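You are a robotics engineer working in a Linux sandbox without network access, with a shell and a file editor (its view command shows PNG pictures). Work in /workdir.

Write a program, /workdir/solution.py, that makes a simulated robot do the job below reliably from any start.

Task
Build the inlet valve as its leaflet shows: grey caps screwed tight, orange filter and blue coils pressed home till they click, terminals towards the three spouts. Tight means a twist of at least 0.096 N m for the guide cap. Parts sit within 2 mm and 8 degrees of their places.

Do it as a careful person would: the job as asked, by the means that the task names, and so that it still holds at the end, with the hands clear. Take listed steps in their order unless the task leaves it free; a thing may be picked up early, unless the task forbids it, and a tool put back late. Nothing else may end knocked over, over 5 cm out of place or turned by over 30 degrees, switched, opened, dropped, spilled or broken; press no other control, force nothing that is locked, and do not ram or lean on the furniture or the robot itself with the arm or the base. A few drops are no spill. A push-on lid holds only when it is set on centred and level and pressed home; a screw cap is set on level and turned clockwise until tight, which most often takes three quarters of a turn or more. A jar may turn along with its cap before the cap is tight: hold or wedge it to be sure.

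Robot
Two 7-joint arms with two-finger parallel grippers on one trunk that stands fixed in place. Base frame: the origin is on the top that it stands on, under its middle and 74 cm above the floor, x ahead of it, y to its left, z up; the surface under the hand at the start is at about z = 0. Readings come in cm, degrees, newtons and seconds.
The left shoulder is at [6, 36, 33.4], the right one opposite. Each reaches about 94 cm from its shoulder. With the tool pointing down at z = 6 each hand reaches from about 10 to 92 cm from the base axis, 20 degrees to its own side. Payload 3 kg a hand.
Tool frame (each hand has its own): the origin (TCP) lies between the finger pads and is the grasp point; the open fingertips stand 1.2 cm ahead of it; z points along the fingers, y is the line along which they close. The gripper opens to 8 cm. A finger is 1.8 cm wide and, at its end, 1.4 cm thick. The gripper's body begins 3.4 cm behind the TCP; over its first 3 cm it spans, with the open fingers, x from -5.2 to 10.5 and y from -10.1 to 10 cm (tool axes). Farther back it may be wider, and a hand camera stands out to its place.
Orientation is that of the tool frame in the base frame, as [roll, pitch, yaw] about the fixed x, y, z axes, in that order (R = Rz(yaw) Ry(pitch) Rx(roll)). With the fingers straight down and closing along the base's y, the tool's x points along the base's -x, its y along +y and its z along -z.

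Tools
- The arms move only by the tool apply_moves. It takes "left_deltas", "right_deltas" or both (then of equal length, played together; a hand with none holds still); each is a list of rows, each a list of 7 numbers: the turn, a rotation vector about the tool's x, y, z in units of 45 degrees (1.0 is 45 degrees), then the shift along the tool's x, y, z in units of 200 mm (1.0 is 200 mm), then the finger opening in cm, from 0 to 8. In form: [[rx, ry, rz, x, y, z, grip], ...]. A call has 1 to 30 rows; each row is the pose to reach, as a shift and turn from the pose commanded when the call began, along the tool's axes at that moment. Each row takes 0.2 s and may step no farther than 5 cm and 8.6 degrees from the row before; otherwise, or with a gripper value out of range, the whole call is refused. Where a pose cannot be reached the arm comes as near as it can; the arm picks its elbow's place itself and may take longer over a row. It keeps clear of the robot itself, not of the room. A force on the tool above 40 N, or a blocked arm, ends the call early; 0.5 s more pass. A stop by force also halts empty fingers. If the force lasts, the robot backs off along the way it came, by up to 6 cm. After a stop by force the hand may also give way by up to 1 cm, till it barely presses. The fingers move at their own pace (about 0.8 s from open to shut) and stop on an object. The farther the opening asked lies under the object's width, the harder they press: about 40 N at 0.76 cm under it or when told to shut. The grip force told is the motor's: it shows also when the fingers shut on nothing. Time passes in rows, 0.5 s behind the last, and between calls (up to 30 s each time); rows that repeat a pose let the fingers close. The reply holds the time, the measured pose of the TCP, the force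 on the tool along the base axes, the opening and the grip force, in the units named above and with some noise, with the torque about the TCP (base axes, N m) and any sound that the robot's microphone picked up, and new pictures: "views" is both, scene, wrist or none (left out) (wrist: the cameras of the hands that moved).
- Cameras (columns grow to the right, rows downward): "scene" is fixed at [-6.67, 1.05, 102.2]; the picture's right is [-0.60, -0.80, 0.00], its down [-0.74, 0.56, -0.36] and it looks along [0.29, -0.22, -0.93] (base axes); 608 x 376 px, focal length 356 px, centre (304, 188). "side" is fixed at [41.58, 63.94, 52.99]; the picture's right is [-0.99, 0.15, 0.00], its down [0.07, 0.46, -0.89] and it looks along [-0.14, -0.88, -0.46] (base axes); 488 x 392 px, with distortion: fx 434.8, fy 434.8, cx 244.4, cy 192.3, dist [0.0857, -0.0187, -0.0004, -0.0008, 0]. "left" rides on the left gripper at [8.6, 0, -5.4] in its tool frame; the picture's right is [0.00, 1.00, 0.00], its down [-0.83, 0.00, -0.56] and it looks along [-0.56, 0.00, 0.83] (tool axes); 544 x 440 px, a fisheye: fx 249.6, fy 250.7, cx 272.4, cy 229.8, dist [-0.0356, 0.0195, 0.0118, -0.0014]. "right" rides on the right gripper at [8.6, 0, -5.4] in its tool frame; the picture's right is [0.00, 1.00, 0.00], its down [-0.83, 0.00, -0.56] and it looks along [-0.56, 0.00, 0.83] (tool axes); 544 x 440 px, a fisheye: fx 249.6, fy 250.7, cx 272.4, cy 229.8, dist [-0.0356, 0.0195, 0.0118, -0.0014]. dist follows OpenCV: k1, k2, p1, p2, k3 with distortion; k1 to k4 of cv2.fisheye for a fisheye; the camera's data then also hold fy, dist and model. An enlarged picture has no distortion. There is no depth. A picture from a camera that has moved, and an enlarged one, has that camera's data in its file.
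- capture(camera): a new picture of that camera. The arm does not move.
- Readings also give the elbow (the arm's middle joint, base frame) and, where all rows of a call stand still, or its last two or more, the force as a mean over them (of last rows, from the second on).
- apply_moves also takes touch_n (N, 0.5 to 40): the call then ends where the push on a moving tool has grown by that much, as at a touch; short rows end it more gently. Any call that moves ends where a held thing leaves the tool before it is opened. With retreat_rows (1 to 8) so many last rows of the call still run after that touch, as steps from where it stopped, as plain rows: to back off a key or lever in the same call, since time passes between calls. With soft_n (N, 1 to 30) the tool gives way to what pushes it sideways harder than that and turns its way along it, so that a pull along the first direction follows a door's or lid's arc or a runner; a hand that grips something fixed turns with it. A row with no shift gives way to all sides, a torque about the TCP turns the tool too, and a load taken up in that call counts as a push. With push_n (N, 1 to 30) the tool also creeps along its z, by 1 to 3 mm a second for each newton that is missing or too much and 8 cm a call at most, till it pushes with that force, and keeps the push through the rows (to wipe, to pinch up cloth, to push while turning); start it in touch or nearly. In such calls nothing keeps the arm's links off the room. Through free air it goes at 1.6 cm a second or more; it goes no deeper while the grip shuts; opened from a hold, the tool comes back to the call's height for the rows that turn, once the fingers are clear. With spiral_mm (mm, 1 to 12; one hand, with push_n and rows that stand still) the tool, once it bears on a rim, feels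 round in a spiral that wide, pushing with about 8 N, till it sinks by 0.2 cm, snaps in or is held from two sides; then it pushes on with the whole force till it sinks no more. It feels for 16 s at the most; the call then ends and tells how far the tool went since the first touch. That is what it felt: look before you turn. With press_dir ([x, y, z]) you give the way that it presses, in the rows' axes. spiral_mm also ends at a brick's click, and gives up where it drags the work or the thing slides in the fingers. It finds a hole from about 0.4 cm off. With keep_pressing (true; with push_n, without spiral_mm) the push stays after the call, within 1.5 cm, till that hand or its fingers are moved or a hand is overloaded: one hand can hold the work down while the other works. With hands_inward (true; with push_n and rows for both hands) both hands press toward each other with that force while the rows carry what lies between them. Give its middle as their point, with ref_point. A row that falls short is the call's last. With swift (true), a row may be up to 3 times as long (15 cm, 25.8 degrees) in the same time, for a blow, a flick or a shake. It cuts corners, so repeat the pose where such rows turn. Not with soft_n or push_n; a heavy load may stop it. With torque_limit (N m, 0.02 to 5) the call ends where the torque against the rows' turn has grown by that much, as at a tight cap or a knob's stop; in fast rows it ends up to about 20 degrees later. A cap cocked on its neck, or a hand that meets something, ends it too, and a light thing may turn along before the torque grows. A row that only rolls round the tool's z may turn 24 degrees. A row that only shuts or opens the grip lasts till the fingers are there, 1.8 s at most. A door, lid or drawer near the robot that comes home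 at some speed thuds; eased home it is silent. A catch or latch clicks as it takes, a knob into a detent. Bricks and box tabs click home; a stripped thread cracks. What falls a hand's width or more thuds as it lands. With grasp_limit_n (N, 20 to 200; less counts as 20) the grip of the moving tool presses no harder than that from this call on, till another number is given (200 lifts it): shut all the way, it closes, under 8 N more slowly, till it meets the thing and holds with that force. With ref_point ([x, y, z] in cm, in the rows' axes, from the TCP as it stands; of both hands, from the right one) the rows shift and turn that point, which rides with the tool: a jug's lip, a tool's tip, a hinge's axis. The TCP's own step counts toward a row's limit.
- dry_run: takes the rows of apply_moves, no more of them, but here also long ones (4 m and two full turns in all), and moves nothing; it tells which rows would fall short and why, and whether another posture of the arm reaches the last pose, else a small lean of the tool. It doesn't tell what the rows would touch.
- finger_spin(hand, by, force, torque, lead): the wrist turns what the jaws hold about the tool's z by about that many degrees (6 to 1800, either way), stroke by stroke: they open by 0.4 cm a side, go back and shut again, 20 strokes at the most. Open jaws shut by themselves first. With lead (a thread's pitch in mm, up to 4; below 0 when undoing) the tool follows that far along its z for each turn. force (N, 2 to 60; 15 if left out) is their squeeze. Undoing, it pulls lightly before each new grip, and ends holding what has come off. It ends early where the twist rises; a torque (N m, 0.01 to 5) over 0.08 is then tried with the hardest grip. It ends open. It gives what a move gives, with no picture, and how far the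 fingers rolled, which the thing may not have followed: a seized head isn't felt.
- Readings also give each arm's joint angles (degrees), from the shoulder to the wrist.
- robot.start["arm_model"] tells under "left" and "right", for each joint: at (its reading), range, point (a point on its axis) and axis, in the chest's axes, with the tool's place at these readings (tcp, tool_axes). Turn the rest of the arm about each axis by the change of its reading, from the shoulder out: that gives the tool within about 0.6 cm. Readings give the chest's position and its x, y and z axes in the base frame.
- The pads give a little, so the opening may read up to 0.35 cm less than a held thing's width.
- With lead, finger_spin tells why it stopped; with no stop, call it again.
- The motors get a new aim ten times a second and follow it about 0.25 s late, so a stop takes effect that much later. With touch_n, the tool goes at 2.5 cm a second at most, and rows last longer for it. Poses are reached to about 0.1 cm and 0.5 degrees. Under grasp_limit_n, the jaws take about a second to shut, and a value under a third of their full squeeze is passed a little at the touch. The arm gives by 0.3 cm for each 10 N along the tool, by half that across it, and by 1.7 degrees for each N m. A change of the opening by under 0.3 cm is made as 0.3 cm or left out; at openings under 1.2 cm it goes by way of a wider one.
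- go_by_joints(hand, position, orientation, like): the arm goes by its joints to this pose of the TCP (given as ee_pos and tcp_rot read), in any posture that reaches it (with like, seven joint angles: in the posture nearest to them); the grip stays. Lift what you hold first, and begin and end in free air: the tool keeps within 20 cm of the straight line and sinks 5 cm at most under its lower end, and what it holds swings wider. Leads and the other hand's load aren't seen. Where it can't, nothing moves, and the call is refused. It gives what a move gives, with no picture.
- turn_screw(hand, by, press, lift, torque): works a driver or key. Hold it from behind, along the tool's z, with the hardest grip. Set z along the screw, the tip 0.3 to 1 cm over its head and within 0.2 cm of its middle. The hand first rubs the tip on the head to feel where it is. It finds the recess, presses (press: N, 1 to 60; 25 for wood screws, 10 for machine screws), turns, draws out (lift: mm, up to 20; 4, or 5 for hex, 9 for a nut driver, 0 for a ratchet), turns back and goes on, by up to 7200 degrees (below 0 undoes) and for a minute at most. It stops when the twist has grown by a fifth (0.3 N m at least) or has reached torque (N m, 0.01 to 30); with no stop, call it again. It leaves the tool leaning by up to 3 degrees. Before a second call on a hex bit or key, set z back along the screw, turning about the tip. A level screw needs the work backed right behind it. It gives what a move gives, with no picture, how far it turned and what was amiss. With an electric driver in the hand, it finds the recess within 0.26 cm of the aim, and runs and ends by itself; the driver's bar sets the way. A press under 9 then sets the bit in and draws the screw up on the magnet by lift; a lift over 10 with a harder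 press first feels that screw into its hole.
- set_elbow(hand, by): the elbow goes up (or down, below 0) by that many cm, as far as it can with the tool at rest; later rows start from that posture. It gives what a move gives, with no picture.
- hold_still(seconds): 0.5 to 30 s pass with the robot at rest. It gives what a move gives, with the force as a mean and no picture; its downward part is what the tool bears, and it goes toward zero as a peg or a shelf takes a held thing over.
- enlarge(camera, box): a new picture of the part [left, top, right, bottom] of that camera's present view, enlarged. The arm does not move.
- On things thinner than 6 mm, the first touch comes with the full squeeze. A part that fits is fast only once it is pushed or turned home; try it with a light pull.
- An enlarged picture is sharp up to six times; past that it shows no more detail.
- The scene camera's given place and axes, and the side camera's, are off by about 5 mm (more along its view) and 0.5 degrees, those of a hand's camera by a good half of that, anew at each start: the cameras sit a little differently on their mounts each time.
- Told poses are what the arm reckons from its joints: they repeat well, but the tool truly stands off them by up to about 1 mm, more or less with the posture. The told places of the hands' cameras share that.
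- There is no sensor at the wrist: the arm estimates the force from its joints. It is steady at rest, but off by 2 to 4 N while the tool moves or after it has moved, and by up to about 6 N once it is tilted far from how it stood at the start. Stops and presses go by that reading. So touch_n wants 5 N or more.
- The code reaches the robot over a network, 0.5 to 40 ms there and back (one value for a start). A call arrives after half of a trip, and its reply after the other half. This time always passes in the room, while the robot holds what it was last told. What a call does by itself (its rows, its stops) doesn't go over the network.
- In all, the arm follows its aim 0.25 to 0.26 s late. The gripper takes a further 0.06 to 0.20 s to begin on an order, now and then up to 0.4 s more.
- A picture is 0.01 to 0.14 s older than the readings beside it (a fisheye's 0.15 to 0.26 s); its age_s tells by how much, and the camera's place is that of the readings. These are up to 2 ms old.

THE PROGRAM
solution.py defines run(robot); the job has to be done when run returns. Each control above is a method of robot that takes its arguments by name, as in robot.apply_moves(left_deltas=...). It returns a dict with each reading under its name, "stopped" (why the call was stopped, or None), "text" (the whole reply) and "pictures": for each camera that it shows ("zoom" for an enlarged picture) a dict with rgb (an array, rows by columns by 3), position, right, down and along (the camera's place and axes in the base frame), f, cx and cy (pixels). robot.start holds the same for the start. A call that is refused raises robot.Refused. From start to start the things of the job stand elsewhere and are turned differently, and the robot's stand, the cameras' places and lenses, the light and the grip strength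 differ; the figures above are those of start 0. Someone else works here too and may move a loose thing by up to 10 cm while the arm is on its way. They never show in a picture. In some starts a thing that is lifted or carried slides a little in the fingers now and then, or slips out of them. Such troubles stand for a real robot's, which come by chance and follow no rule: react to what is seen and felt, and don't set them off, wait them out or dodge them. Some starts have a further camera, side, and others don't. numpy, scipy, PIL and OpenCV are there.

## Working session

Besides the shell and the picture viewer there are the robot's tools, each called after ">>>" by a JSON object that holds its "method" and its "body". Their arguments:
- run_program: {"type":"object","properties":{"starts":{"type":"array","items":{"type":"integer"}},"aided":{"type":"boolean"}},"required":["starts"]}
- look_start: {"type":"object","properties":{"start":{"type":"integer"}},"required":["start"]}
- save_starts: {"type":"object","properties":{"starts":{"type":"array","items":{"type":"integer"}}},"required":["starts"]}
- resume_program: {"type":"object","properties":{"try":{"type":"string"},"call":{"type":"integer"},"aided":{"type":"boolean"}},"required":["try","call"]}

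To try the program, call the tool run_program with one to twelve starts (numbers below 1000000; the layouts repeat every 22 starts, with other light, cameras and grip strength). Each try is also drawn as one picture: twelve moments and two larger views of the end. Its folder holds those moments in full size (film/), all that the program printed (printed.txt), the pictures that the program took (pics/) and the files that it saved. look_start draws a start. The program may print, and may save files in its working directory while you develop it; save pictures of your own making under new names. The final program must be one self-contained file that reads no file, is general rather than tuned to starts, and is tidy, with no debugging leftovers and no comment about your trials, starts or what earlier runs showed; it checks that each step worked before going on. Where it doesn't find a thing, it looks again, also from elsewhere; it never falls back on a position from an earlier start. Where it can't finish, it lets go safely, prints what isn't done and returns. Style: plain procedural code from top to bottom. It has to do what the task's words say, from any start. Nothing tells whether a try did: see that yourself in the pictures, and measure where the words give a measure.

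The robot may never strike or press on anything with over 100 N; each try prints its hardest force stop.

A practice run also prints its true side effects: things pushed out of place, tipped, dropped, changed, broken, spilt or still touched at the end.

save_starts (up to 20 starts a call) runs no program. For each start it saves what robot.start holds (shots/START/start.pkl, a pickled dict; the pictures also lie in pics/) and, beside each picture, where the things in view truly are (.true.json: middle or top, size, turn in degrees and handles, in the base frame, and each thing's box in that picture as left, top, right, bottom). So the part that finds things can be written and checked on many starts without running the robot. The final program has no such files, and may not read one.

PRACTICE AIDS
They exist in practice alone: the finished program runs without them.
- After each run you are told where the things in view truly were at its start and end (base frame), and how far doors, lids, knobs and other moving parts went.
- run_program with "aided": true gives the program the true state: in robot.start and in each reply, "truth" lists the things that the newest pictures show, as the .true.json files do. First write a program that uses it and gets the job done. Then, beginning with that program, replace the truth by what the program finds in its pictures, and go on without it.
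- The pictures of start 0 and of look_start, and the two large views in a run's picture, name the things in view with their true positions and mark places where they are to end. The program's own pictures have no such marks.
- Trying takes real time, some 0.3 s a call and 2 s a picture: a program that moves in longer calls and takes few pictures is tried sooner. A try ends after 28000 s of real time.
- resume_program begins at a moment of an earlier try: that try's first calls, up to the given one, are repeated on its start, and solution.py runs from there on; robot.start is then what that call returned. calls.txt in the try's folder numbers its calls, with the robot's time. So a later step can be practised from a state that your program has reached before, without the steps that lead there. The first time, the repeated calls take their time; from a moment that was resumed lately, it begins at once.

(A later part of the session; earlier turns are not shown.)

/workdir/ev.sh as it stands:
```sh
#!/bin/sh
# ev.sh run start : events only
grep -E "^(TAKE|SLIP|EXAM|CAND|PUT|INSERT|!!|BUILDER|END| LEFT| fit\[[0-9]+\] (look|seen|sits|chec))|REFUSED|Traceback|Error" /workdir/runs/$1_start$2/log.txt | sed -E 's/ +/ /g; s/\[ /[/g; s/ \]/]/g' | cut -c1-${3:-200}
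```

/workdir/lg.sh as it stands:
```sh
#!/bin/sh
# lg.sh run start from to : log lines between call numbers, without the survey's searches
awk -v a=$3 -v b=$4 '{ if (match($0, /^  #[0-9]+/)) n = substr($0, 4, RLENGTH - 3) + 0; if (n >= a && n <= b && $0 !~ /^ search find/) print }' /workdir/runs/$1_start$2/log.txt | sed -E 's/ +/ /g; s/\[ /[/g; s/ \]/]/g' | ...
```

```bash
cd /workdir; ./ev.sh 037 4 190 | head -64
```

```text
BUILDER ['left', 'right'] {'left': (array([0.18, -0.06, 0.59]), array([-0.07, -0.4 , 0.2])), 'right': (array([-0.38, 0.12, 0.07]), array([0.01, 0.06, 0.31]))} -59.0 73.0 15 real 199
TAKE coil left at [22.42 -38.77 1.4] hold 0 -30 ((0, 0), (0, 0), False) lean 15 fits False cost 10.3 open 6.2 way 3 h14 #85 real 247
 fit[15] look_at coil share 0.80 at [22.55 -38.9 1.4] tilt 0.0 moved [0.07 -0.05 0.] [0.01 -0.01 5.4] TRUE [22.6, -38.9, 1.4] tilt 0 yaw -25.0
!! the fingers did not close on the coil
TAKE coil left at [22.55 -38.9 1.4] hold 0 -30 ((0, 0), (0, 0), False) lean -20 fits False cost 14.3 open 6.2 way 3 h14 #109 real 311
 fit[16] look_at coil share 0.94 at [22.46 -38.85 1.4] tilt 0.0 moved [-0.03 -0.03 0.] [0.01 -0. 4.89] TRUE [22.5, -38.9, 1.4] tilt 0 yaw -25.0
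!! the fingers did not close on the coil
TAKE coil left at [22.46 -38.85 1.4] hold 0 -20 ((1, 0.65), (1, 0), False) lean 15 fits False cost 11.6 open 8.0 way 3 h14 #123 real 356
 fit[17] look_at coil share 0.82 at [22.47 -38.83 1.4] tilt 0.0 moved [0.07 -0.05 0.] [0.01 -0.01 4.52] TRUE [22.5, -38.8, 1.4] tilt 0 yaw -25.0
 fit[18] look_at_held coil share 0.74 at [31.9 -40.51 13.19] tilt 1.0 moved [-0.1 0.01 0.] [0.55 0.71 -0.35] TRUE [31.9, -40.7, 13.2] tilt 0 yaw -38.0
PUT coil at [45. -6. 0.] lean 15 tilt 0 cost 4.5 goal z 2.28 #138
 fit[19] look_at_held coil share 0.73 at [45. -6.07 3.46] tilt 1.0 moved [-0.08 -0.01 -0.04] [0.56 0.34 -0.49] TRUE [45.1, -5.8, 3.4] tilt 1 yaw 97.0
TAKE filter left at [44.01 6.14 1.4] hold 1 0 ((0, 0), (0, 0), False) lean -0 fits True cost 2.5 open 3.1 way 2 h14 #149 real 430
 fit[20] look_at filter share 0.87 at [44.15 6.14 1.4] tilt 0.0 moved [-0. 0.02 -0.] [0.01 -0. 2.02] TRUE [44.2, 6.1, 1.4] tilt 0 yaw -8.0
 fit[21] look_at_held filter share 0.87 at [44.09 6.23 12.44] tilt 1.0 moved [-0.03 0.06 0.03] [0.08 -0.91 -0.02] TRUE [44.1, 6.1, 12.5] tilt 0 yaw -8.0
INSERT ('filter', 5.6, 0.0) #162
 fit[22] seen_shift valve share 0.81 at [32.36 -23.41 2.16] tilt 0.2 moved [0.01 -0.02 -0.01] [0.01 0.04 -0.03] 
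SLIP filter [36.51 -23.42 12.36]
!! the left hand was stopped: the held thing left the tool
EXAM[0] filter n1 share 0.30 at [36.49 -23.45 4.63] tilt 6 True TRUE [49.5, -23.8, 1.2] tilt 81 yaw -130.0 0s
CAND[1] filter 5 0.72[49.3 -23.9] 0.71[49.4 -23.9] 0.64[49.2 -23.9] 0.63[49.3 -23.9] 0.45[26.9 -29.7] [[49.5, -23.8, 1.2]]
EXAM[2] filter n7 share 0.40 at [49.33 -23.86 1.] tilt 127 None TRUE [49.5, -23.8, 1.2] tilt 81 yaw -130.0 0s
CAND[3] filter 2 0.68[49.4 -23.7] 0.61[49.1 -23.2] [[49.5, -23.8, 1.2]]
CAND[4] filter 2 0.49[50.6 -25.4] 0.45[50.5 -25.9] [[49.5, -23.8, 1.2]]
CAND[5] filter 4 0.60[28. 15.1] 0.59[29.3 25.5] 0.58[28.7 20.4] 0.51[28.9 11.7] [[49.5, -23.8, 1.2]]
EXAM[6] filter n7 share 0.25 at [28.52 15.12 1.67] tilt 92 True TRUE [49.5, -23.8, 1.2] tilt 81 yaw -130.0 2s
EXAM[7] filter n7 share 0.26 at [29.4 25.54 1.18] tilt 99 None TRUE [49.5, -23.8, 1.2] tilt 81 yaw -130.0 2s
EXAM[8] filter n7 share 0.23 at [28.69 19.52 1.18] tilt 104 None TRUE [49.5, -23.8, 1.2] tilt 81 yaw -130.0 3s
CAND[9] filter 2 0.70[49.4 -23.6] 0.69[49.4 -23.7] [[49.5, -23.8, 1.2]]
CAND[10] filter 1 0.49[50.7 -25.2] [[49.5, -23.8, 1.2]]
CAND[11] filter 2 0.69[49.4 -23.7] 0.69[49.3 -23.8] [[49.5, -23.8, 1.2]]
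CAND[12] filter 1 0.50[28.5 13.] [[49.5, -23.8, 1.2]]
CAND[13] filter 11 0.65[51.3 29.4] 0.65[48.2 30.5] 0.62[64.7 26.7] 0.58[63.8 17.6] 0.58[28.9 22.3] 0.58[28. 15.1] [[49.5, -23.8, 1.2]]
EXAM[14] filter n7 share 0.40 at [51.19 29.13 1.2] tilt 78 None TRUE [49.5, -23.8, 1.2] tilt 81 yaw -130.0 2s
EXAM[15] filter n7 share 0.28 at [48.13 30.3 1.18] tilt 87 None TRUE [49.5, -23.8, 1.2] tilt 81 yaw -130.0 2s
EXAM[16] filter n7 share 0.40 at [64.66 26.72 1.17] tilt 79 None TRUE [49.5, -23.8, 1.2] tilt 81 yaw -130.0 0s
!! there is no way to take a filter
CAND[17] filter 4 0.72[49.3 -23.9] 0.71[49.4 -23.9] 0.66[49.3 -23.7] 0.65[49.2 -23.8] [[49.5, -23.8, 1.2]]
EXAM[18] filter n7 share 0.40 at [49.33 -23.86 1.] tilt 127 None TRUE [49.5, -23.8, 1.2] tilt 81 yaw -130.0 1s
CAND[19] filter 2 0.68[49.4 -23.7] 0.60[49.3 -23.2] [[49.5, -23.8, 1.2]]
CAND[20] filter 2 0.49[50.6 -25.3] 0.44[50.5 -25.7] [[49.5, -23.8, 1.2]]
CAND[21] filter 3 0.60[28. 14.8] 0.57[28.7 20.] 0.51[28.9 11.7] [[49.5, -23.8, 1.2]]
EXAM[22] filter n7 share 0.23 at [28.59 14.57 1.68] tilt 36 None TRUE [49.5, -23.8, 1.2] tilt 81 yaw -130.0 3s
EXAM[23] filter n7 share 0.43 at [28.7 19.8 1.63] tilt 86 True TRUE [49.5, -23.8, 1.2] tilt 81 yaw -130.0 2s
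CAND[24] filter 2 0.70[49.3 -23.7] 0.69[49.4 -23.7] [[49.5, -23.8, 1.2]]
CAND[25] filter 1 0.46[50.6 -25.3] [[49.5, -23.8, 1.2]]
CAND[26] filter 2 0.70[49.5 -23.7] 0.70[49.4 -23.7] [[49.5, -23.8, 1.2]]
CAND[27] filter 1 0.50[28.5 13.] [[49.5, -23.8, 1.2]]
CAND[28] filter 13 0.67[48.7 28.9] 0.65[51.2 29.4] 0.65[48.2 30.5] 0.61[64.5 26.6] 0.60[63.5 17.6] 0.58[28.9 21.8] [[49.5, -23.8, 1.2]]
EXAM[29] filter n7 share 0.26 at [48.86 29.44 1.27] tilt 74 None TRUE [49.5, -23.8, 1.2] tilt 81 yaw -130.0 3s
EXAM[30] filter n7 share 0.22 at [50.41 28.67 1.2] tilt 97 None TRUE [49.5, -23.8, 1.2] tilt 81 yaw -130.0 3s
EXAM[31] filter n7 share 0.28 at [48.11 30.33 1.18] tilt 88 None TRUE [49.5, -23.8, 1.2] tilt 81 yaw -130.0 3s
EXAM[32] filter n1 share 0.33 at [36.6 -23.28 4.58] tilt 7 True TRUE [49.5, -23.8, 1.2] tilt 81 yaw -130.0 0s
TAKE filter right at [28.7 19.8 1.63] hold 0 0 ((0, 0.65), (0, 0), True) lean 10 fits False cost 13.2 open 2.3 way 2 h14 #395 real 852
 fit[23] look_at filter share 0.09 at [28.85 19.79 1.63] tilt 85.7 moved [0.15 -0.01 -0.] [-0. -0. 2.37] TRUE [49.5, -23.8, 1.2] tilt 81 yaw -130.0
 fit[24] look_at filter share 0.10 at [28.86 19.89 1.63] tilt 86.0 moved [0.01 0.1 0.] [-0.25 -0.34 3.09] TRUE [49.5, -23.8, 1.2] tilt 81 yaw -130.0
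!! a filter is no longer where it was
CAND[33] filter 3 0.60[28. 15.] 0.58[28.7 20.4] 0.52[28.9 11.7] [[49.5, -23.8, 1.2]]
EXAM[34] filter n7 share 0.27 at [28.57 14.5 1.18] tilt 91 None TRUE [49.5, -23.8, 1.2] tilt 81 yaw -130.0 2s
EXAM[35] filter n7 share 0.44 at [28.75 20.42 1.2] tilt 86 None TRUE [49.5, -23.8, 1.2] tilt 81 yaw -130.0 2s
CAND[36] filter 4 0.72[49.3 -23.9] 0.71[49.4 -23.9] 0.65[49.3 -23.9] 0.63[49.5 -23.7] [[49.5, -23.8, 1.2]]
EXAM[37] filter n7 share 0.40 at [49.33 -23.86 1.] tilt 127 None TRUE [49.5, -23.8, 1.2] tilt 81 yaw -130.0 0s
CAND[38] filter 2 0.67[49.4 -23.7] 0.61[49.6 -23.6] [[49.5, -23.8, 1.2]]
CAND[39] filter 2 0.50[50.6 -25.3] 0.45[50.5 -25.8] [[49.5, -23.8, 1.2]]
```

```bash
cd /workdir; ./ev.sh 037 8 170 | grep -v -E "look_at_held|seen_sh"; echo; ./ev.sh 037 11 190 | grep -v -E "look_at_held|seen_sh"
```

```text
BUILDER ['right', 'left'] {'left': (array([-0.1 , -0.5 , 0.87]), array([0.14, 0.32, -0.45])), 'right': (array([0.35, 0.01, -0.08]), array([-0.11, -0.11, -0.34]))} -79.0 7
TAKE coil right at [18.07 -43.83 1.4] hold 0 0 ((0, 0), (0, 0), False) lean 20 fits False cost 15.1 open 4.8 way 2 h9 #75 real 262
 fit[15] look_at coil share 0.82 at [18.13 -43.86 1.4] tilt 0.0 moved [0.06 -0.04 0.] [0. 0.04 0.18] TRUE [18.2, -44.0, 1.4] tilt 0 yaw -90.0
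PUT coil at [33. -64. 0.] lean 20 tilt 0 cost 4.6 goal z 2.44 #92
TAKE filter right at [40.37 -18.52 1.4] hold 1 0 ((0, 0), (0, 0), False) lean -0 fits True cost 3.5 open 3.1 way 2 h14 #103 real 338
 fit[18] look_at filter share 0.88 at [40.61 -18.63 1.4] tilt 0.0 moved [-0.05 -0.02 -0.] [-0.01 -0.01 2.37] TRUE [40.7, -18.8, 1.4] tilt 0 yaw -107.0
INSERT ('filter', 5.6, 0.0) #117
 LEFT filter [-0.02 -0.19 0.] True
 fit[22] check_fitted filter share 0.87 at [36.67 -43.34 4.31] tilt 0.4 moved [0.11 -0.04 -0.16] [0.01 0.33 0.29] TRUE [36.6, -43.5, 4.5] tilt 0 yaw -90.0
TAKE diaphragm right at [39.5 -14.21 0.65] hold 0 0 ((0, 0), (0, 0), False) lean -0 fits True cost 4.5 open 2.8 way 2 h14 #134 real 399
 fit[23] look_at diaphragm share 0.96 at [39.71 -14.27 0.65] tilt 0.0 moved [0.02 0. 0.] [-0. -0.01 -0.03] TRUE [39.8, -14.4, 0.7] tilt 0 yaw -177.0
INSERT ('diaphragm', 0.0, 0.0) #146
 #148 REFUSED go_by_joints was refused: it found no way there; nothing moved [-96. 11. 72. 153. 155. -26. -62.]
 #149 REFUSED go_by_joints was refused: it found no way there; nothing moved [-65. -14. 64. 159. 120. -6. -77.]
SLIP diaphragm [46.77 -32.54 26.21]
!! the right arm was stopped: the held thing left the tool
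CAND[0] diaphragm 32 0.53[46.8 -21.7] 0.50[48.5 -22.3] 0.48[36. -44.4] 0.45[46.1 -43.8] 0.42[40.6 -33.] 0.42[41.2 -32.6] [[33.2, -14.2, 0.7]]
CAND[1] diaphragm 58 0.99[32.9 -13.9] 0.94[32.9 -13.9] 0.51[55.1 -4.2] 0.49[-1.3 -3.] 0.48[21.4 -2.1] 0.48[21. -4.8] [[33.2, -14.2, 0.7]]
EXAM[2] diaphragm n7 share 0.73 at [33.06 -14.19 0.65] tilt 0 None TRUE [33.2, -14.2, 0.7] tilt 0 yaw 138.0 1s
TAKE diaphragm right at [33.06 -14.19 0.65] hold 0 0 ((0, 0), (0, 0), False) lean -0 fits True cost 5.5 open 2.8 way 2 h14 #175 real 477
 fit[25] look_at diaphragm share 0.93 at [33.1 -14.09 0.65] tilt 0.0 moved [-0.03 -0.04 -0.] [-0.01 -0. 0.02] TRUE [33.2, -14.2, 0.7] tilt 0 yaw 138.0
INSERT ('diaphragm', 0.0, 0.0) #193
 #195 REFUSED go_by_joints was refused: it found no way there; nothing moved [-96. 11. 72. 153. 155. -26. -62.]
 #196 REFUSED go_by_joints was refused: it found no way there; nothing moved [-79. 0. 74. 155. 130. -9. -24.]
 LEFT diaphragm [-0.02 0.01 -0.04] True
 fit[29] check_fitted diaphragm share 0.94 at [30.95 -43.28 3.86] tilt 3.7 moved [-0.03 0.08 0.09] [-3.66 0.48 -0.13] TRUE [31.0, -43.5, 3.8] tilt 0 yaw 106.0
!! Not fitted: diaphragm, diaphragm, plunger, plunger, plunger, cap, cap, cap, coil, coil, coil
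END 353s real 562 cpu 118 rss 273 {'command': 1, 'draw_map': 3, 'route': 1, 'search': 70, 'fit': 10, 'take_stock': 68, 'plan_fetch': 21, 'plan_fitting': 4, 'plan_direct':

BUILDER ['left', 'right'] {'left': (array([0.2 , 0.24, 0.68]), array([-0.05, 0.23, -0.12])), 'right': (array([-0.16, 0.08, 0.54]), array([0.34, -0.03, -0.02]))} -59.0 73.0 15 real 220
TAKE coil left at [17.71 -33.81 1.4] hold 0 20 ((0, 0), (0, -20), False) lean -50 fits False cost 19.6 open 4.5 way 2 h9 #70 real 244
 fit[15] look_at coil share 0.88 at [17.67 -33.9 1.4] tilt 0.0 moved [0.03 -0.03 0.] [-0.01 0.02 0.31] TRUE [17.8, -33.9, 1.4] tilt 0 yaw 120.0
TAKE coil left at [17.67 -33.9 1.4] hold 1 40 ((1, 0), (0, -20), False) lean 35 fits False cost 22.7 open 6.7 way 3 h8 #85 real 287
 fit[16] look_at coil share 0.85 at [17.65 -33.86 1.41] tilt 0.0 moved [-0.05 -0.02 0.01] [0. -0.01 0.47] TRUE [17.8, -33.9, 1.4] tilt 0 yaw 120.0
!! the fingers did not close on the coil
TAKE coil left at [17.65 -33.86 1.41] hold 1 40 ((1, 0), (0, -20), False) lean 35 fits False cost 21.2 open 6.7 way 3 h8 #99 real 325
 fit[17] look_at coil share 0.14 at [15.21 -34.51 1.4] tilt 0.0 moved [-0.38 -0.28 0.] [-0. -0. -0.04] TRUE [15.5, -35.3, 1.4] tilt 0 yaw 78.0
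!! a coil is no longer where it was
CAND[0] coil 3 0.79[15.4 -35.2] 0.71[15.4 -35.2] 0.40[55.8 -36.4] [[15.5, -35.3, 1.4]]
EXAM[1] coil n7 share 0.40 at [15.37 -35.2 1.4] tilt 0 None TRUE [15.5, -35.3, 1.4] tilt 0 yaw 78.0 0s
CAND[2] coil 3 0.83[15.4 -35.2] 0.72[15.4 -35.2] 0.43[55.4 -36.5] [[15.5, -35.3, 1.4]]
CAND[3] coil 0 [[15.5, -35.3, 1.4]]
CAND[4] coil 6 0.50[33.1 11.5] 0.50[32.9 11.6] 0.45[33.5 16.1] 0.44[32.4 24.8] 0.44[33.5 16.5] 0.39[34.5 25.1] [[15.5, -35.3, 1.4]]
CAND[5] coil 3 0.87[15.4 -35.2] 0.72[14. -34.9] 0.62[15.4 -35.2] [[15.5, -35.3, 1.4]]
EXAM[6] coil n7 share 0.40 at [14.05 -34.91 1.4] tilt 0 None TRUE [15.5, -35.3, 1.4] tilt 0 yaw 78.0 0s
CAND[7] coil 2 0.81[15.4 -35.2] 0.70[14.1 -34.9] [[15.5, -35.3, 1.4]]
CAND[8] coil 1 0.77[15.4 -35.2] [[15.5, -35.3, 1.4]]
CAND[9] coil 1 0.46[32.9 11.5] [[15.5, -35.3, 1.4]]
CAND[10] coil 3 0.55[32.9 11.5] 0.47[31.6 17.2] 0.39[32.7 36.9] [[15.5, -35.3, 1.4]]
EXAM[11] coil n1 share 0.11 at [30.07 -28.36 6.38] tilt 10 True TRUE [18.5, -25.7, 1.4] tilt 0 yaw -133.0 1s
EXAM[12] coil n1 share 0.16 at [30.2 -23.46 6.25] tilt 11 True TRUE [18.5, -25.7, 1.4] tilt 0 yaw -133.0 1s
EXAM[13] coil n1 share 0.19 at [30.21 -18.23 6.23] tilt 10 True TRUE [18.5, -25.7, 1.4] tilt 0 yaw -133.0 1s
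TAKE diaphragm left at [23.45 -38.96 0.65] hold 0 0 ((0, 0), (0, 0), False) lean 20 fits False cost 8.6 open 2.8 way 3 h14 #188 real 459
 fit[18] look_at diaphragm share 0.87 at [23.4 -39.05 0.65] tilt 0.0 moved [-0.02 -0. -0.] [-0.01 -0.01 -0.01] TRUE [23.5, -39.1, 0.7] tilt 0 yaw 75.0
PUT diaphragm at [19. -16. 0.] lean 20 tilt 0 cost 7.2 goal z 1.96 #202
TAKE coil left at [18.42 -25.62 1.4] hold 1 0 ((0, 0), (0, 0), False) lean -0 fits False cost 12.4 open 4.9 way 3 h12 #212 real 546
 fit[21] look_at coil share 0.91 at [18.43 -25.71 1.4] tilt 0.0 moved [-0.06 -0.02 0.] [-0. 0. -3.31] TRUE [18.5, -25.7, 1.4] tilt 0 yaw -133.0
PUT coil at [33. -8. 0.] lean -0 tilt 0 cost 5.9 goal z 3.23 #227
TAKE filter left at [46.85 -26.9 1.4] hold 2 0 ((0, 0), (0, 0), False) lean -40 fits False cost 5.4 open 4.0 way 2 h14 #237 real 615
 fit[24] look_at filter share 0.93 at [46.95 -26.99 1.4] tilt 0.0 moved [0.01 -0.04 -0.] [-0. -0. 0.12] TRUE [46.9, -27.0, 1.4] tilt 0 yaw -120.0
PUT filter at [45. 0. 0.] lean -35 tilt 5 cost 8.0 goal z 1.87 #250
SLIP filter [47. -27.03 13.62]
!! the left arm was stopped: the held thing left the tool
CAND[14] filter 3 0.71[46.8 -21.6] 0.71[46.9 -21.6] 0.62[46.4 -22.1] [[47.0, -21.5, 1.2]]
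EXAM[15] filter n7 share 0.78 at [47. -21.42 1.2] tilt 81 None TRUE [47.0, -21.5, 1.2] tilt 81 yaw 134.0 2s
TAKE filter right at [47. -21.42 1.2] hold 2 -30 ((1, 0.65), (1, 0), True) lean 10 fits False cost 25.6 open 8.0 way 2 h14 #270 real 702
 fit[26] look_at filter share 0.73 at [46.96 -21.4 1.22] tilt 80.3 moved [-0.04 0.02 0.05] [-0.88 0.96 2.72] TRUE [47.0, -21.5, 1.2] tilt 81 yaw 134.0
TAKE filter right at [46.96 -21.4 1.22] hold 2 -40 ((-1, -0.65), (-1, 0), True) lean 15 fits False cost 28.8 open 7.9 way 2 h14 #275 real 752
 fit[27] look_at filter share 0.70 at [46.97 -21.41 1.2] tilt 80.1 moved [-0.08 -0.02 0.02] [-1.95 -0.2 2.6] TRUE [47.0, -21.5, 1.2] tilt 81 yaw 134.0
PUT filter at [25. -8. 0.] lean 15 tilt 80 cost 19.0 goal z 2.39 #287
 #288 REFUSED go_by_joints was refused: it found no way there; nothing moved [-48. 34. 98. 155. -42. 57. -152.]
!! the right arm was stopped (right hand): the held thing left the tool; the commanded pose is now the measured one
CAND[16] filter 2 0.69[48.6 -22.6] 0.64[48.6 -22.6] [[48.6, -22.7, 1.2]]
EXAM[17] filter n7 share 0.40 at [48.58 -22.56 1.17] tilt 79 None TRUE [48.6, -22.7, 1.2] tilt 81 yaw -41.0 0s
CAND[18] filter 3 0.70[48.6 -22.6] 0.61[49.2 -22.3] 0.60[48.5 -22.5] [[48.6, -22.7, 1.2]]
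CAND[19] filter 0 [[48.6, -22.7, 1.2]]
CAND[20] filter 6 0.60[28.2 15.1] 0.59[29.7 26.] 0.59[28.9 21.4] 0.58[56. 19.5] 0.57[28.3 16.4] 0.51[29.1 11.6] [[48.6, -22.7, 1.2]]
EXAM[21] filter n7 share 0.28 at [28.54 15.11 1.77] tilt 91 True TRUE [48.6, -22.7, 1.2] tilt 81 yaw -41.0 2s
EXAM[22] filter n7 share 0.39 at [29.5 25.74 1.17] tilt 103 None TRUE [48.6, -22.7, 1.2] tilt 81 yaw -41.0 2s
EXAM[23] filter n7 share 0.21 at [28.94 21.57 1.2] tilt 79 None TRUE [48.6, -22.7, 1.2] tilt 81 yaw -41.0 2s
CAND[24] filter 2 0.77[48.6 -22.7] 0.77[48.6 -22.7] [[48.6, -22.7, 1.2]]
CAND[25] filter 0 [[48.6, -22.7, 1.2]]
CAND[26] filter 1 0.75[48.7 -22.6] [[48.6, -22.7, 1.2]]
CAND[27] filter 1 0.52[28.7 13.1] [[48.6, -22.7, 1.2]]
CAND[28] filter 14 0.68[49.3 30.] 0.67[50.9 27.9] 0.63[64.9 26.6] 0.60[64.7 17.4] 0.59[28.1 14.8] 0.58[29.1 22.] [[48.6, -22.7, 1.2]]
EXAM[29] filter n7 share 0.40 at [49.53 29.83 1.18] tilt 80 None TRUE [48.6, -22.7, 1.2] tilt 81 yaw -41.0 3s
EXAM[30] filter n7 share 0.16 at [50.78 28.33 1.48] tilt 62 None TRUE [48.6, -22.7, 1.2] tilt 81 yaw -41.0 2s
EXAM[31] filter n7 share 0.40 at [64.9 26.64 1.17] tilt 79 None TRUE [48.6, -22.7, 1.2] tilt 81 yaw -41.0 0s
EXAM[32] filter n1 share 0.24 at [36.45 -23.67 4.04] tilt 10 True TRUE [48.6, -22.7, 1.2] tilt 81 yaw -41.0 0s
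TAKE filter left at [48.58 -22.56 1.17] hold 0 0 ((0, 0), (0, 0), True) lean 15 fits False cost 9.2 open 1.0 way 2 h14 #396 real 1028
 fit[29] look_at filter share 0.85 at [48.74 -22.65 1.05] tilt 80.9 moved [0.06 -0.03 -0.12] [11.17 0.2 -0.8] TRUE [48.6, -22.7, 1.2] tilt 81 yaw -41.0
PUT filter at [39. 6. 0.] lean -50 tilt 18 cost 10.2 goal z 3.47 #410
TAKE filter left at [39.04 5.65 1.4] hold 0 0 ((0, 0), (0, 0), False) lean -0 fits True cost 3.7 open 2.0 way 2 h14 #422 real 1113
 fit[32] look_at filter share 0.85 at [39. 5.52 1.4] tilt 0.0 moved [0.03 0.02 -0.] [0. -0. 0.37] TRUE [39.0, 5.4, 1.4] tilt 0 yaw -90.0
INSERT ('filter', 5.6, 0.0) #435
 LEFT filter [0.02 -0.12 0.] True
 fit[36] check_fitted filter share 0.89 at [36.62 -23.5 4.42] tilt 3.0 moved [0.01 -0.06 -0.08] [-2.99 -0.23 -0.06] TRUE [36.6, -23.5, 4.5] tilt 0 yaw 90.0
TAKE diaphragm left at [18.81 -7.16 0.65] hold 0 0 ((0, 0), (0, 0), False) lean -0 fits True cost 2.1 open 2.8 way 2 h14 #452 real 1178
 fit[37] look_at diaphragm share 0.87 at [18.85 -7.22 0.65] tilt 0.0 moved [0.02 0. -0.] [-0.01 -0.01 0.06] TRUE [18.8, -7.2, 0.7] tilt 0 yaw -125.0
SLIP diaphragm [18.76 -7.17 2.56]
!! the left hand was stopped: the held thing left the tool
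CAND[33] diaphragm 49 0.96[18.7 -7.1] 0.95[18.7 -7.1] 0.48[2.3 2.5] 0.46[44.5 -30.4] 0.44[44. -18.2] 0.43[50.7 -30.2] [[18.7, -7.2, 0.7]]
EXAM[34] diaphragm n7 share 0.81 at [18.75 -7.19 0.65] tilt 0 None TRUE [18.7, -7.2, 0.7] tilt 0 yaw -123.0 2s
TAKE diaphragm left at [18.75 -7.19 0.65] hold 0 0 ((0, 0), (0, 0), False) lean -0 fits True cost 2.4 open 2.8 way 2 h14 #483 real 1242
 fit[38] look_at diaphragm share 0.92 at [18.7 -7.19 0.65] tilt 0.0 moved [-0.05 0. 0.] [-0.01 -0.01 -0.04] TRUE [18.7, -7.2, 0.7] tilt 0 yaw -123.0
INSERT ('diaphragm', 0.0, 0.0) #495
 LEFT diaphragm [0.05 -0.01 -0.03] True
 fit[42] check_fitted diaphragm share 0.89 at [31.02 -23.49 3.95] tilt 2.0 moved [-0. -0.04 0.15] [1.36 1.43 -0.11] TRUE [31.0, -23.5, 3.8] tilt 0 yaw 147.0
!! Not fitted: diaphragm, diaphragm, plunger, plunger, plunger, cap, cap, cap, coil, coil, coil
END 868s real 1311 cpu 303 rss 303 {'command': 3, 'draw_map': 8, 'route': 2, 'search': 77, 'fit': 28, 'take_stock': 61, 'plan_fetch': 143, 'plan_fitting': 1, 'plan_direct': 6, 'plan_put_down
```

```bash
cd /workdir; ./lg.sh 037 4 100 135 200 | grep -E "grasp_limit|TAKE|touch_n|fit"; ./lg.sh 037 11 70 100 200 | grep -E "grasp_limit|TAKE|touch_n|fit"; echo; grep -h -E "^TAKE coil|grasp_limit" runs/03[0-5]_start*/log.txt | grep -A1 -E "^TAKE coil.*hold [01] -?[1-9]" | sed -E 's/ +/ /g' | grep -v '^--' | sed -E 's/.*(hold . [-0-9]+ \(.*\)) lean.*/\1/; s/.*(op [0-9.]+ [0-9.]+).*/   \1/' | paste - - | sort | uniq | head -40
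```

```text
 #104 170s ap l n9 {'touch_n': 8} [22.94 -38.21 5.52] q[34 85 70 70 -66 63 -48] F[0.2, 2.1, -0.4] op 6.19 0.1
 #105 171s ap l n4 {'touch_n': 8} [22.97 -38.19 2.46] q[37 85 65 68 -64 59 -49] F[-0.1, 1.7, -0.5] op 6.19 0.1
 #106 173s ap l n1 {'grasp_limit_n': 200} [22.97 -38.19 2.47] q[36 85 65 68 -64 59 -49] F[0.0, 1.8, -0.4] op 3.81 36.9
 #109 180s ap l n10 {'touch_n': 15} [22.95 -38.11 12.] q[33 77 70 73 -60 65 -47] F[-0.7, 2.1, -2.2] op 6.23 0.0
TAKE coil left at [22.55 -38.9 1.4] hold 0 -30 ((0, 0), (0, 0), False) lean -20 fits False cost 14.3 open 6.2 way 3 h14 #109 real 311
 fit[16] look_at coil share 0.94 at [22.46 -38.85 1.4] tilt 0.0 moved [-0.03 -0.03 0.] [0.01 -0. 4.89] TRUE [22.5, -38.9, 1.4] tilt 0 yaw -25.0
 #118 205s ap l n9 {'touch_n': 8} [22.96 -38.12 5.5] q[52 62 31 75 -11 43 109] F[-0.8, 1.7, -0.7] op 6.23 0.1
 #119 207s ap l n4 {'touch_n': 8} [22.94 -38.09 2.43] q[52 65 30 74 -11 41 108] F[1.1, 2.1, 0.2] op 6.23 0.1
 #120 209s ap l n1 {'grasp_limit_n': 200} [22.93 -38.13 2.44] q[53 65 30 74 -11 41 109] F[0.1, 1.5, -0.4] op 3.81 36.6
 #123 216s ap l n10 {'touch_n': 15} [22.92 -38.1 12.04] q[50 55 33 78 -11 46 111] F[-1.3, 1.3, -1.7] op 6.23 0.0
TAKE coil left at [22.46 -38.85 1.4] hold 0 -20 ((1, 0.65), (1, 0), False) lean 15 fits False cost 11.6 open 8.0 way 3 h14 #123 real 356
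 fit[17] look_at coil share 0.82 at [22.47 -38.83 1.4] tilt 0.0 moved [0.07 -0.05 0.] [0.01 -0.01 4.52] TRUE [22.5, -38.8, 1.4] tilt 0 yaw -25.0
 #131 244s ap l n9 {'touch_n': 8} [24.59 -37.91 5.36] q[38 75 55 72 -51 53 -43] F[0.6, 1.9, -0.1] op 8.01 0.0
 #132 246s ap l n4 {'touch_n': 8} [24.65 -37.9 2.28] q[39 77 54 71 -51 50 -44] F[0.2, 1.3, -0.1] op 8.01 0.0
 #133 247s ap l n1 {'grasp_limit_n': 200} [24.69 -37.89 2.28] q[39 77 53 71 -51 50 -44] F[0.7, 1.8, -0.1] op 3.04 36.8
 #134 248s ap l n2 {'touch_n': 15} [24.71 -37.85 4.31] q[38 76 56 72 -52 52 -43] F[0.1, 2.1, -1.3] op 3.04 37.7
 fit[15] look_at coil share 0.88 at [17.67 -33.9 1.4] tilt 0.0 moved [0.03 -0.03 0.] [-0.01 0.02 0.31] TRUE [17.8, -33.9, 1.4] tilt 0 yaw 120.0
TAKE coil left at [17.67 -33.9 1.4] hold 1 40 ((1, 0), (0, -20), False) lean 35 fits False cost 22.7 open 6.7 way 3 h8 #85 real 287
 fit[16] look_at coil share 0.85 at [17.65 -33.86 1.41] tilt 0.0 moved [-0.05 -0.02 0.01] [0. -0.01 0.47] TRUE [17.8, -33.9, 1.4] tilt 0 yaw 120.0
 #94 179s ap l n2 {'touch_n': 8} [18.23 -34.66 5.95] q[32 77 60 79 -24 54 -116] F[-0.1, 1.2, -0.5] op 6.69 0.1
 #95 181s ap l n3 {'touch_n': 8} [18.27 -34.61 3.02] q[33 80 58 78 -25 53 -116] F[-0.5, 1.2, -0.3] op 6.69 0.0
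 #96 182s ap l n1 {'grasp_limit_n': 200} [18.31 -34.62 3.01] q[33 80 58 78 -25 53 -116] F[-0.6, 1.5, 0.2] op 0.0 29.6
 #99 190s ap l n9 {'touch_n': 15} [18.31 -34.64 11.98] q[29 73 63 82 -24 57 -112] F[0.5, 1.1, -0.2] op 6.78 0.1
TAKE coil left at [17.65 -33.86 1.41] hold 1 40 ((1, 0), (0, -20), False) lean 35 fits False cost 21.2 open 6.7 way 3 h8 #99 real 325

   op 1.4 36.7	hold 0 15 ((0, 0), (0, 0))
   op 2.68 36.5	hold 0 -40 ((0, 0), (1, 0))
   op 3.13 36.6	hold 1 10 ((1, 0), (0, 0))
   op 3.13 38.0	hold 0 15 ((0, 0), (0, 0))
   op 3.14 32.1	hold 0 30 ((0, 0), (0, 0))
   op 3.15 30.8	hold 0 -15 ((0, 0), (0, 0))
   op 3.15 36.9	hold 0 10 ((-1, 0), (0, 20))
   op 3.17 38.6	hold 0 -15 ((0, 0), (0, 0))
   op 3.31 37.1	hold 0 15 ((0, 0), (0, 0))
   op 3.38 27.6	hold 0 -15 ((0, 0), (0, 0))
   op 3.52 31.8	
   op 3.82 38.6	hold 0 -20 ((1, 0), (0, -20))
   op 3.86 32.2	hold 0 -40 ((0, 0), (0, 0))
   op 3.87 31.5	hold 0 -10 ((1, 0), (0, -20))
hold 0 -20 ((1, 0), (0, -20))	hold 0 -20 ((1, 0), (0, -20))
hold 0 0 ((-1, 0), (1, 0))	hold 0 20 ((1, 0), (0, 20))
hold 0 10 ((-1, 0), (0, 20))	   op 3.38 27.1
```

```bash
cd /workdir; wc -l src/*.py; ls; cat mk.sh; ls runs 2>/dev/null | tail -5
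```

```text
  333 src/a_geometry.py
  364 src/b_motion.py
   57 src/c_camera.py
  271 src/d_vision.py
  168 src/e_survey.py
  269 src/f_plan.py
  107 src/f_seek.py
  388 src/g_work.py
 1957 total
c1.py
dev
e.py
ev.sh
kin.py
lg.sh
m1.py
m2.py
m3.py
m4.py
m5.py
meas.py
mk.sh
mont.py
pics
rs.sh
runs
shots
show.sh
solution.py
sph.py
src
start0
t1.py
t2.py
t3.py
t4.py
t5.py
t6.py
t7.py
t8.py
t9.py
tools.py
v
xlib.py
#!/bin/sh
cd /workdir; cat src/*.py "$@" > solution.py; python -m pyflakes solution.py 2>/dev/null | grep -v "redefinition" | head; python -c "import ast;ast.parse(open('/workdir/solution.py').read())"
036_start4
036_start8
037_start11
037_start4
037_start8
```

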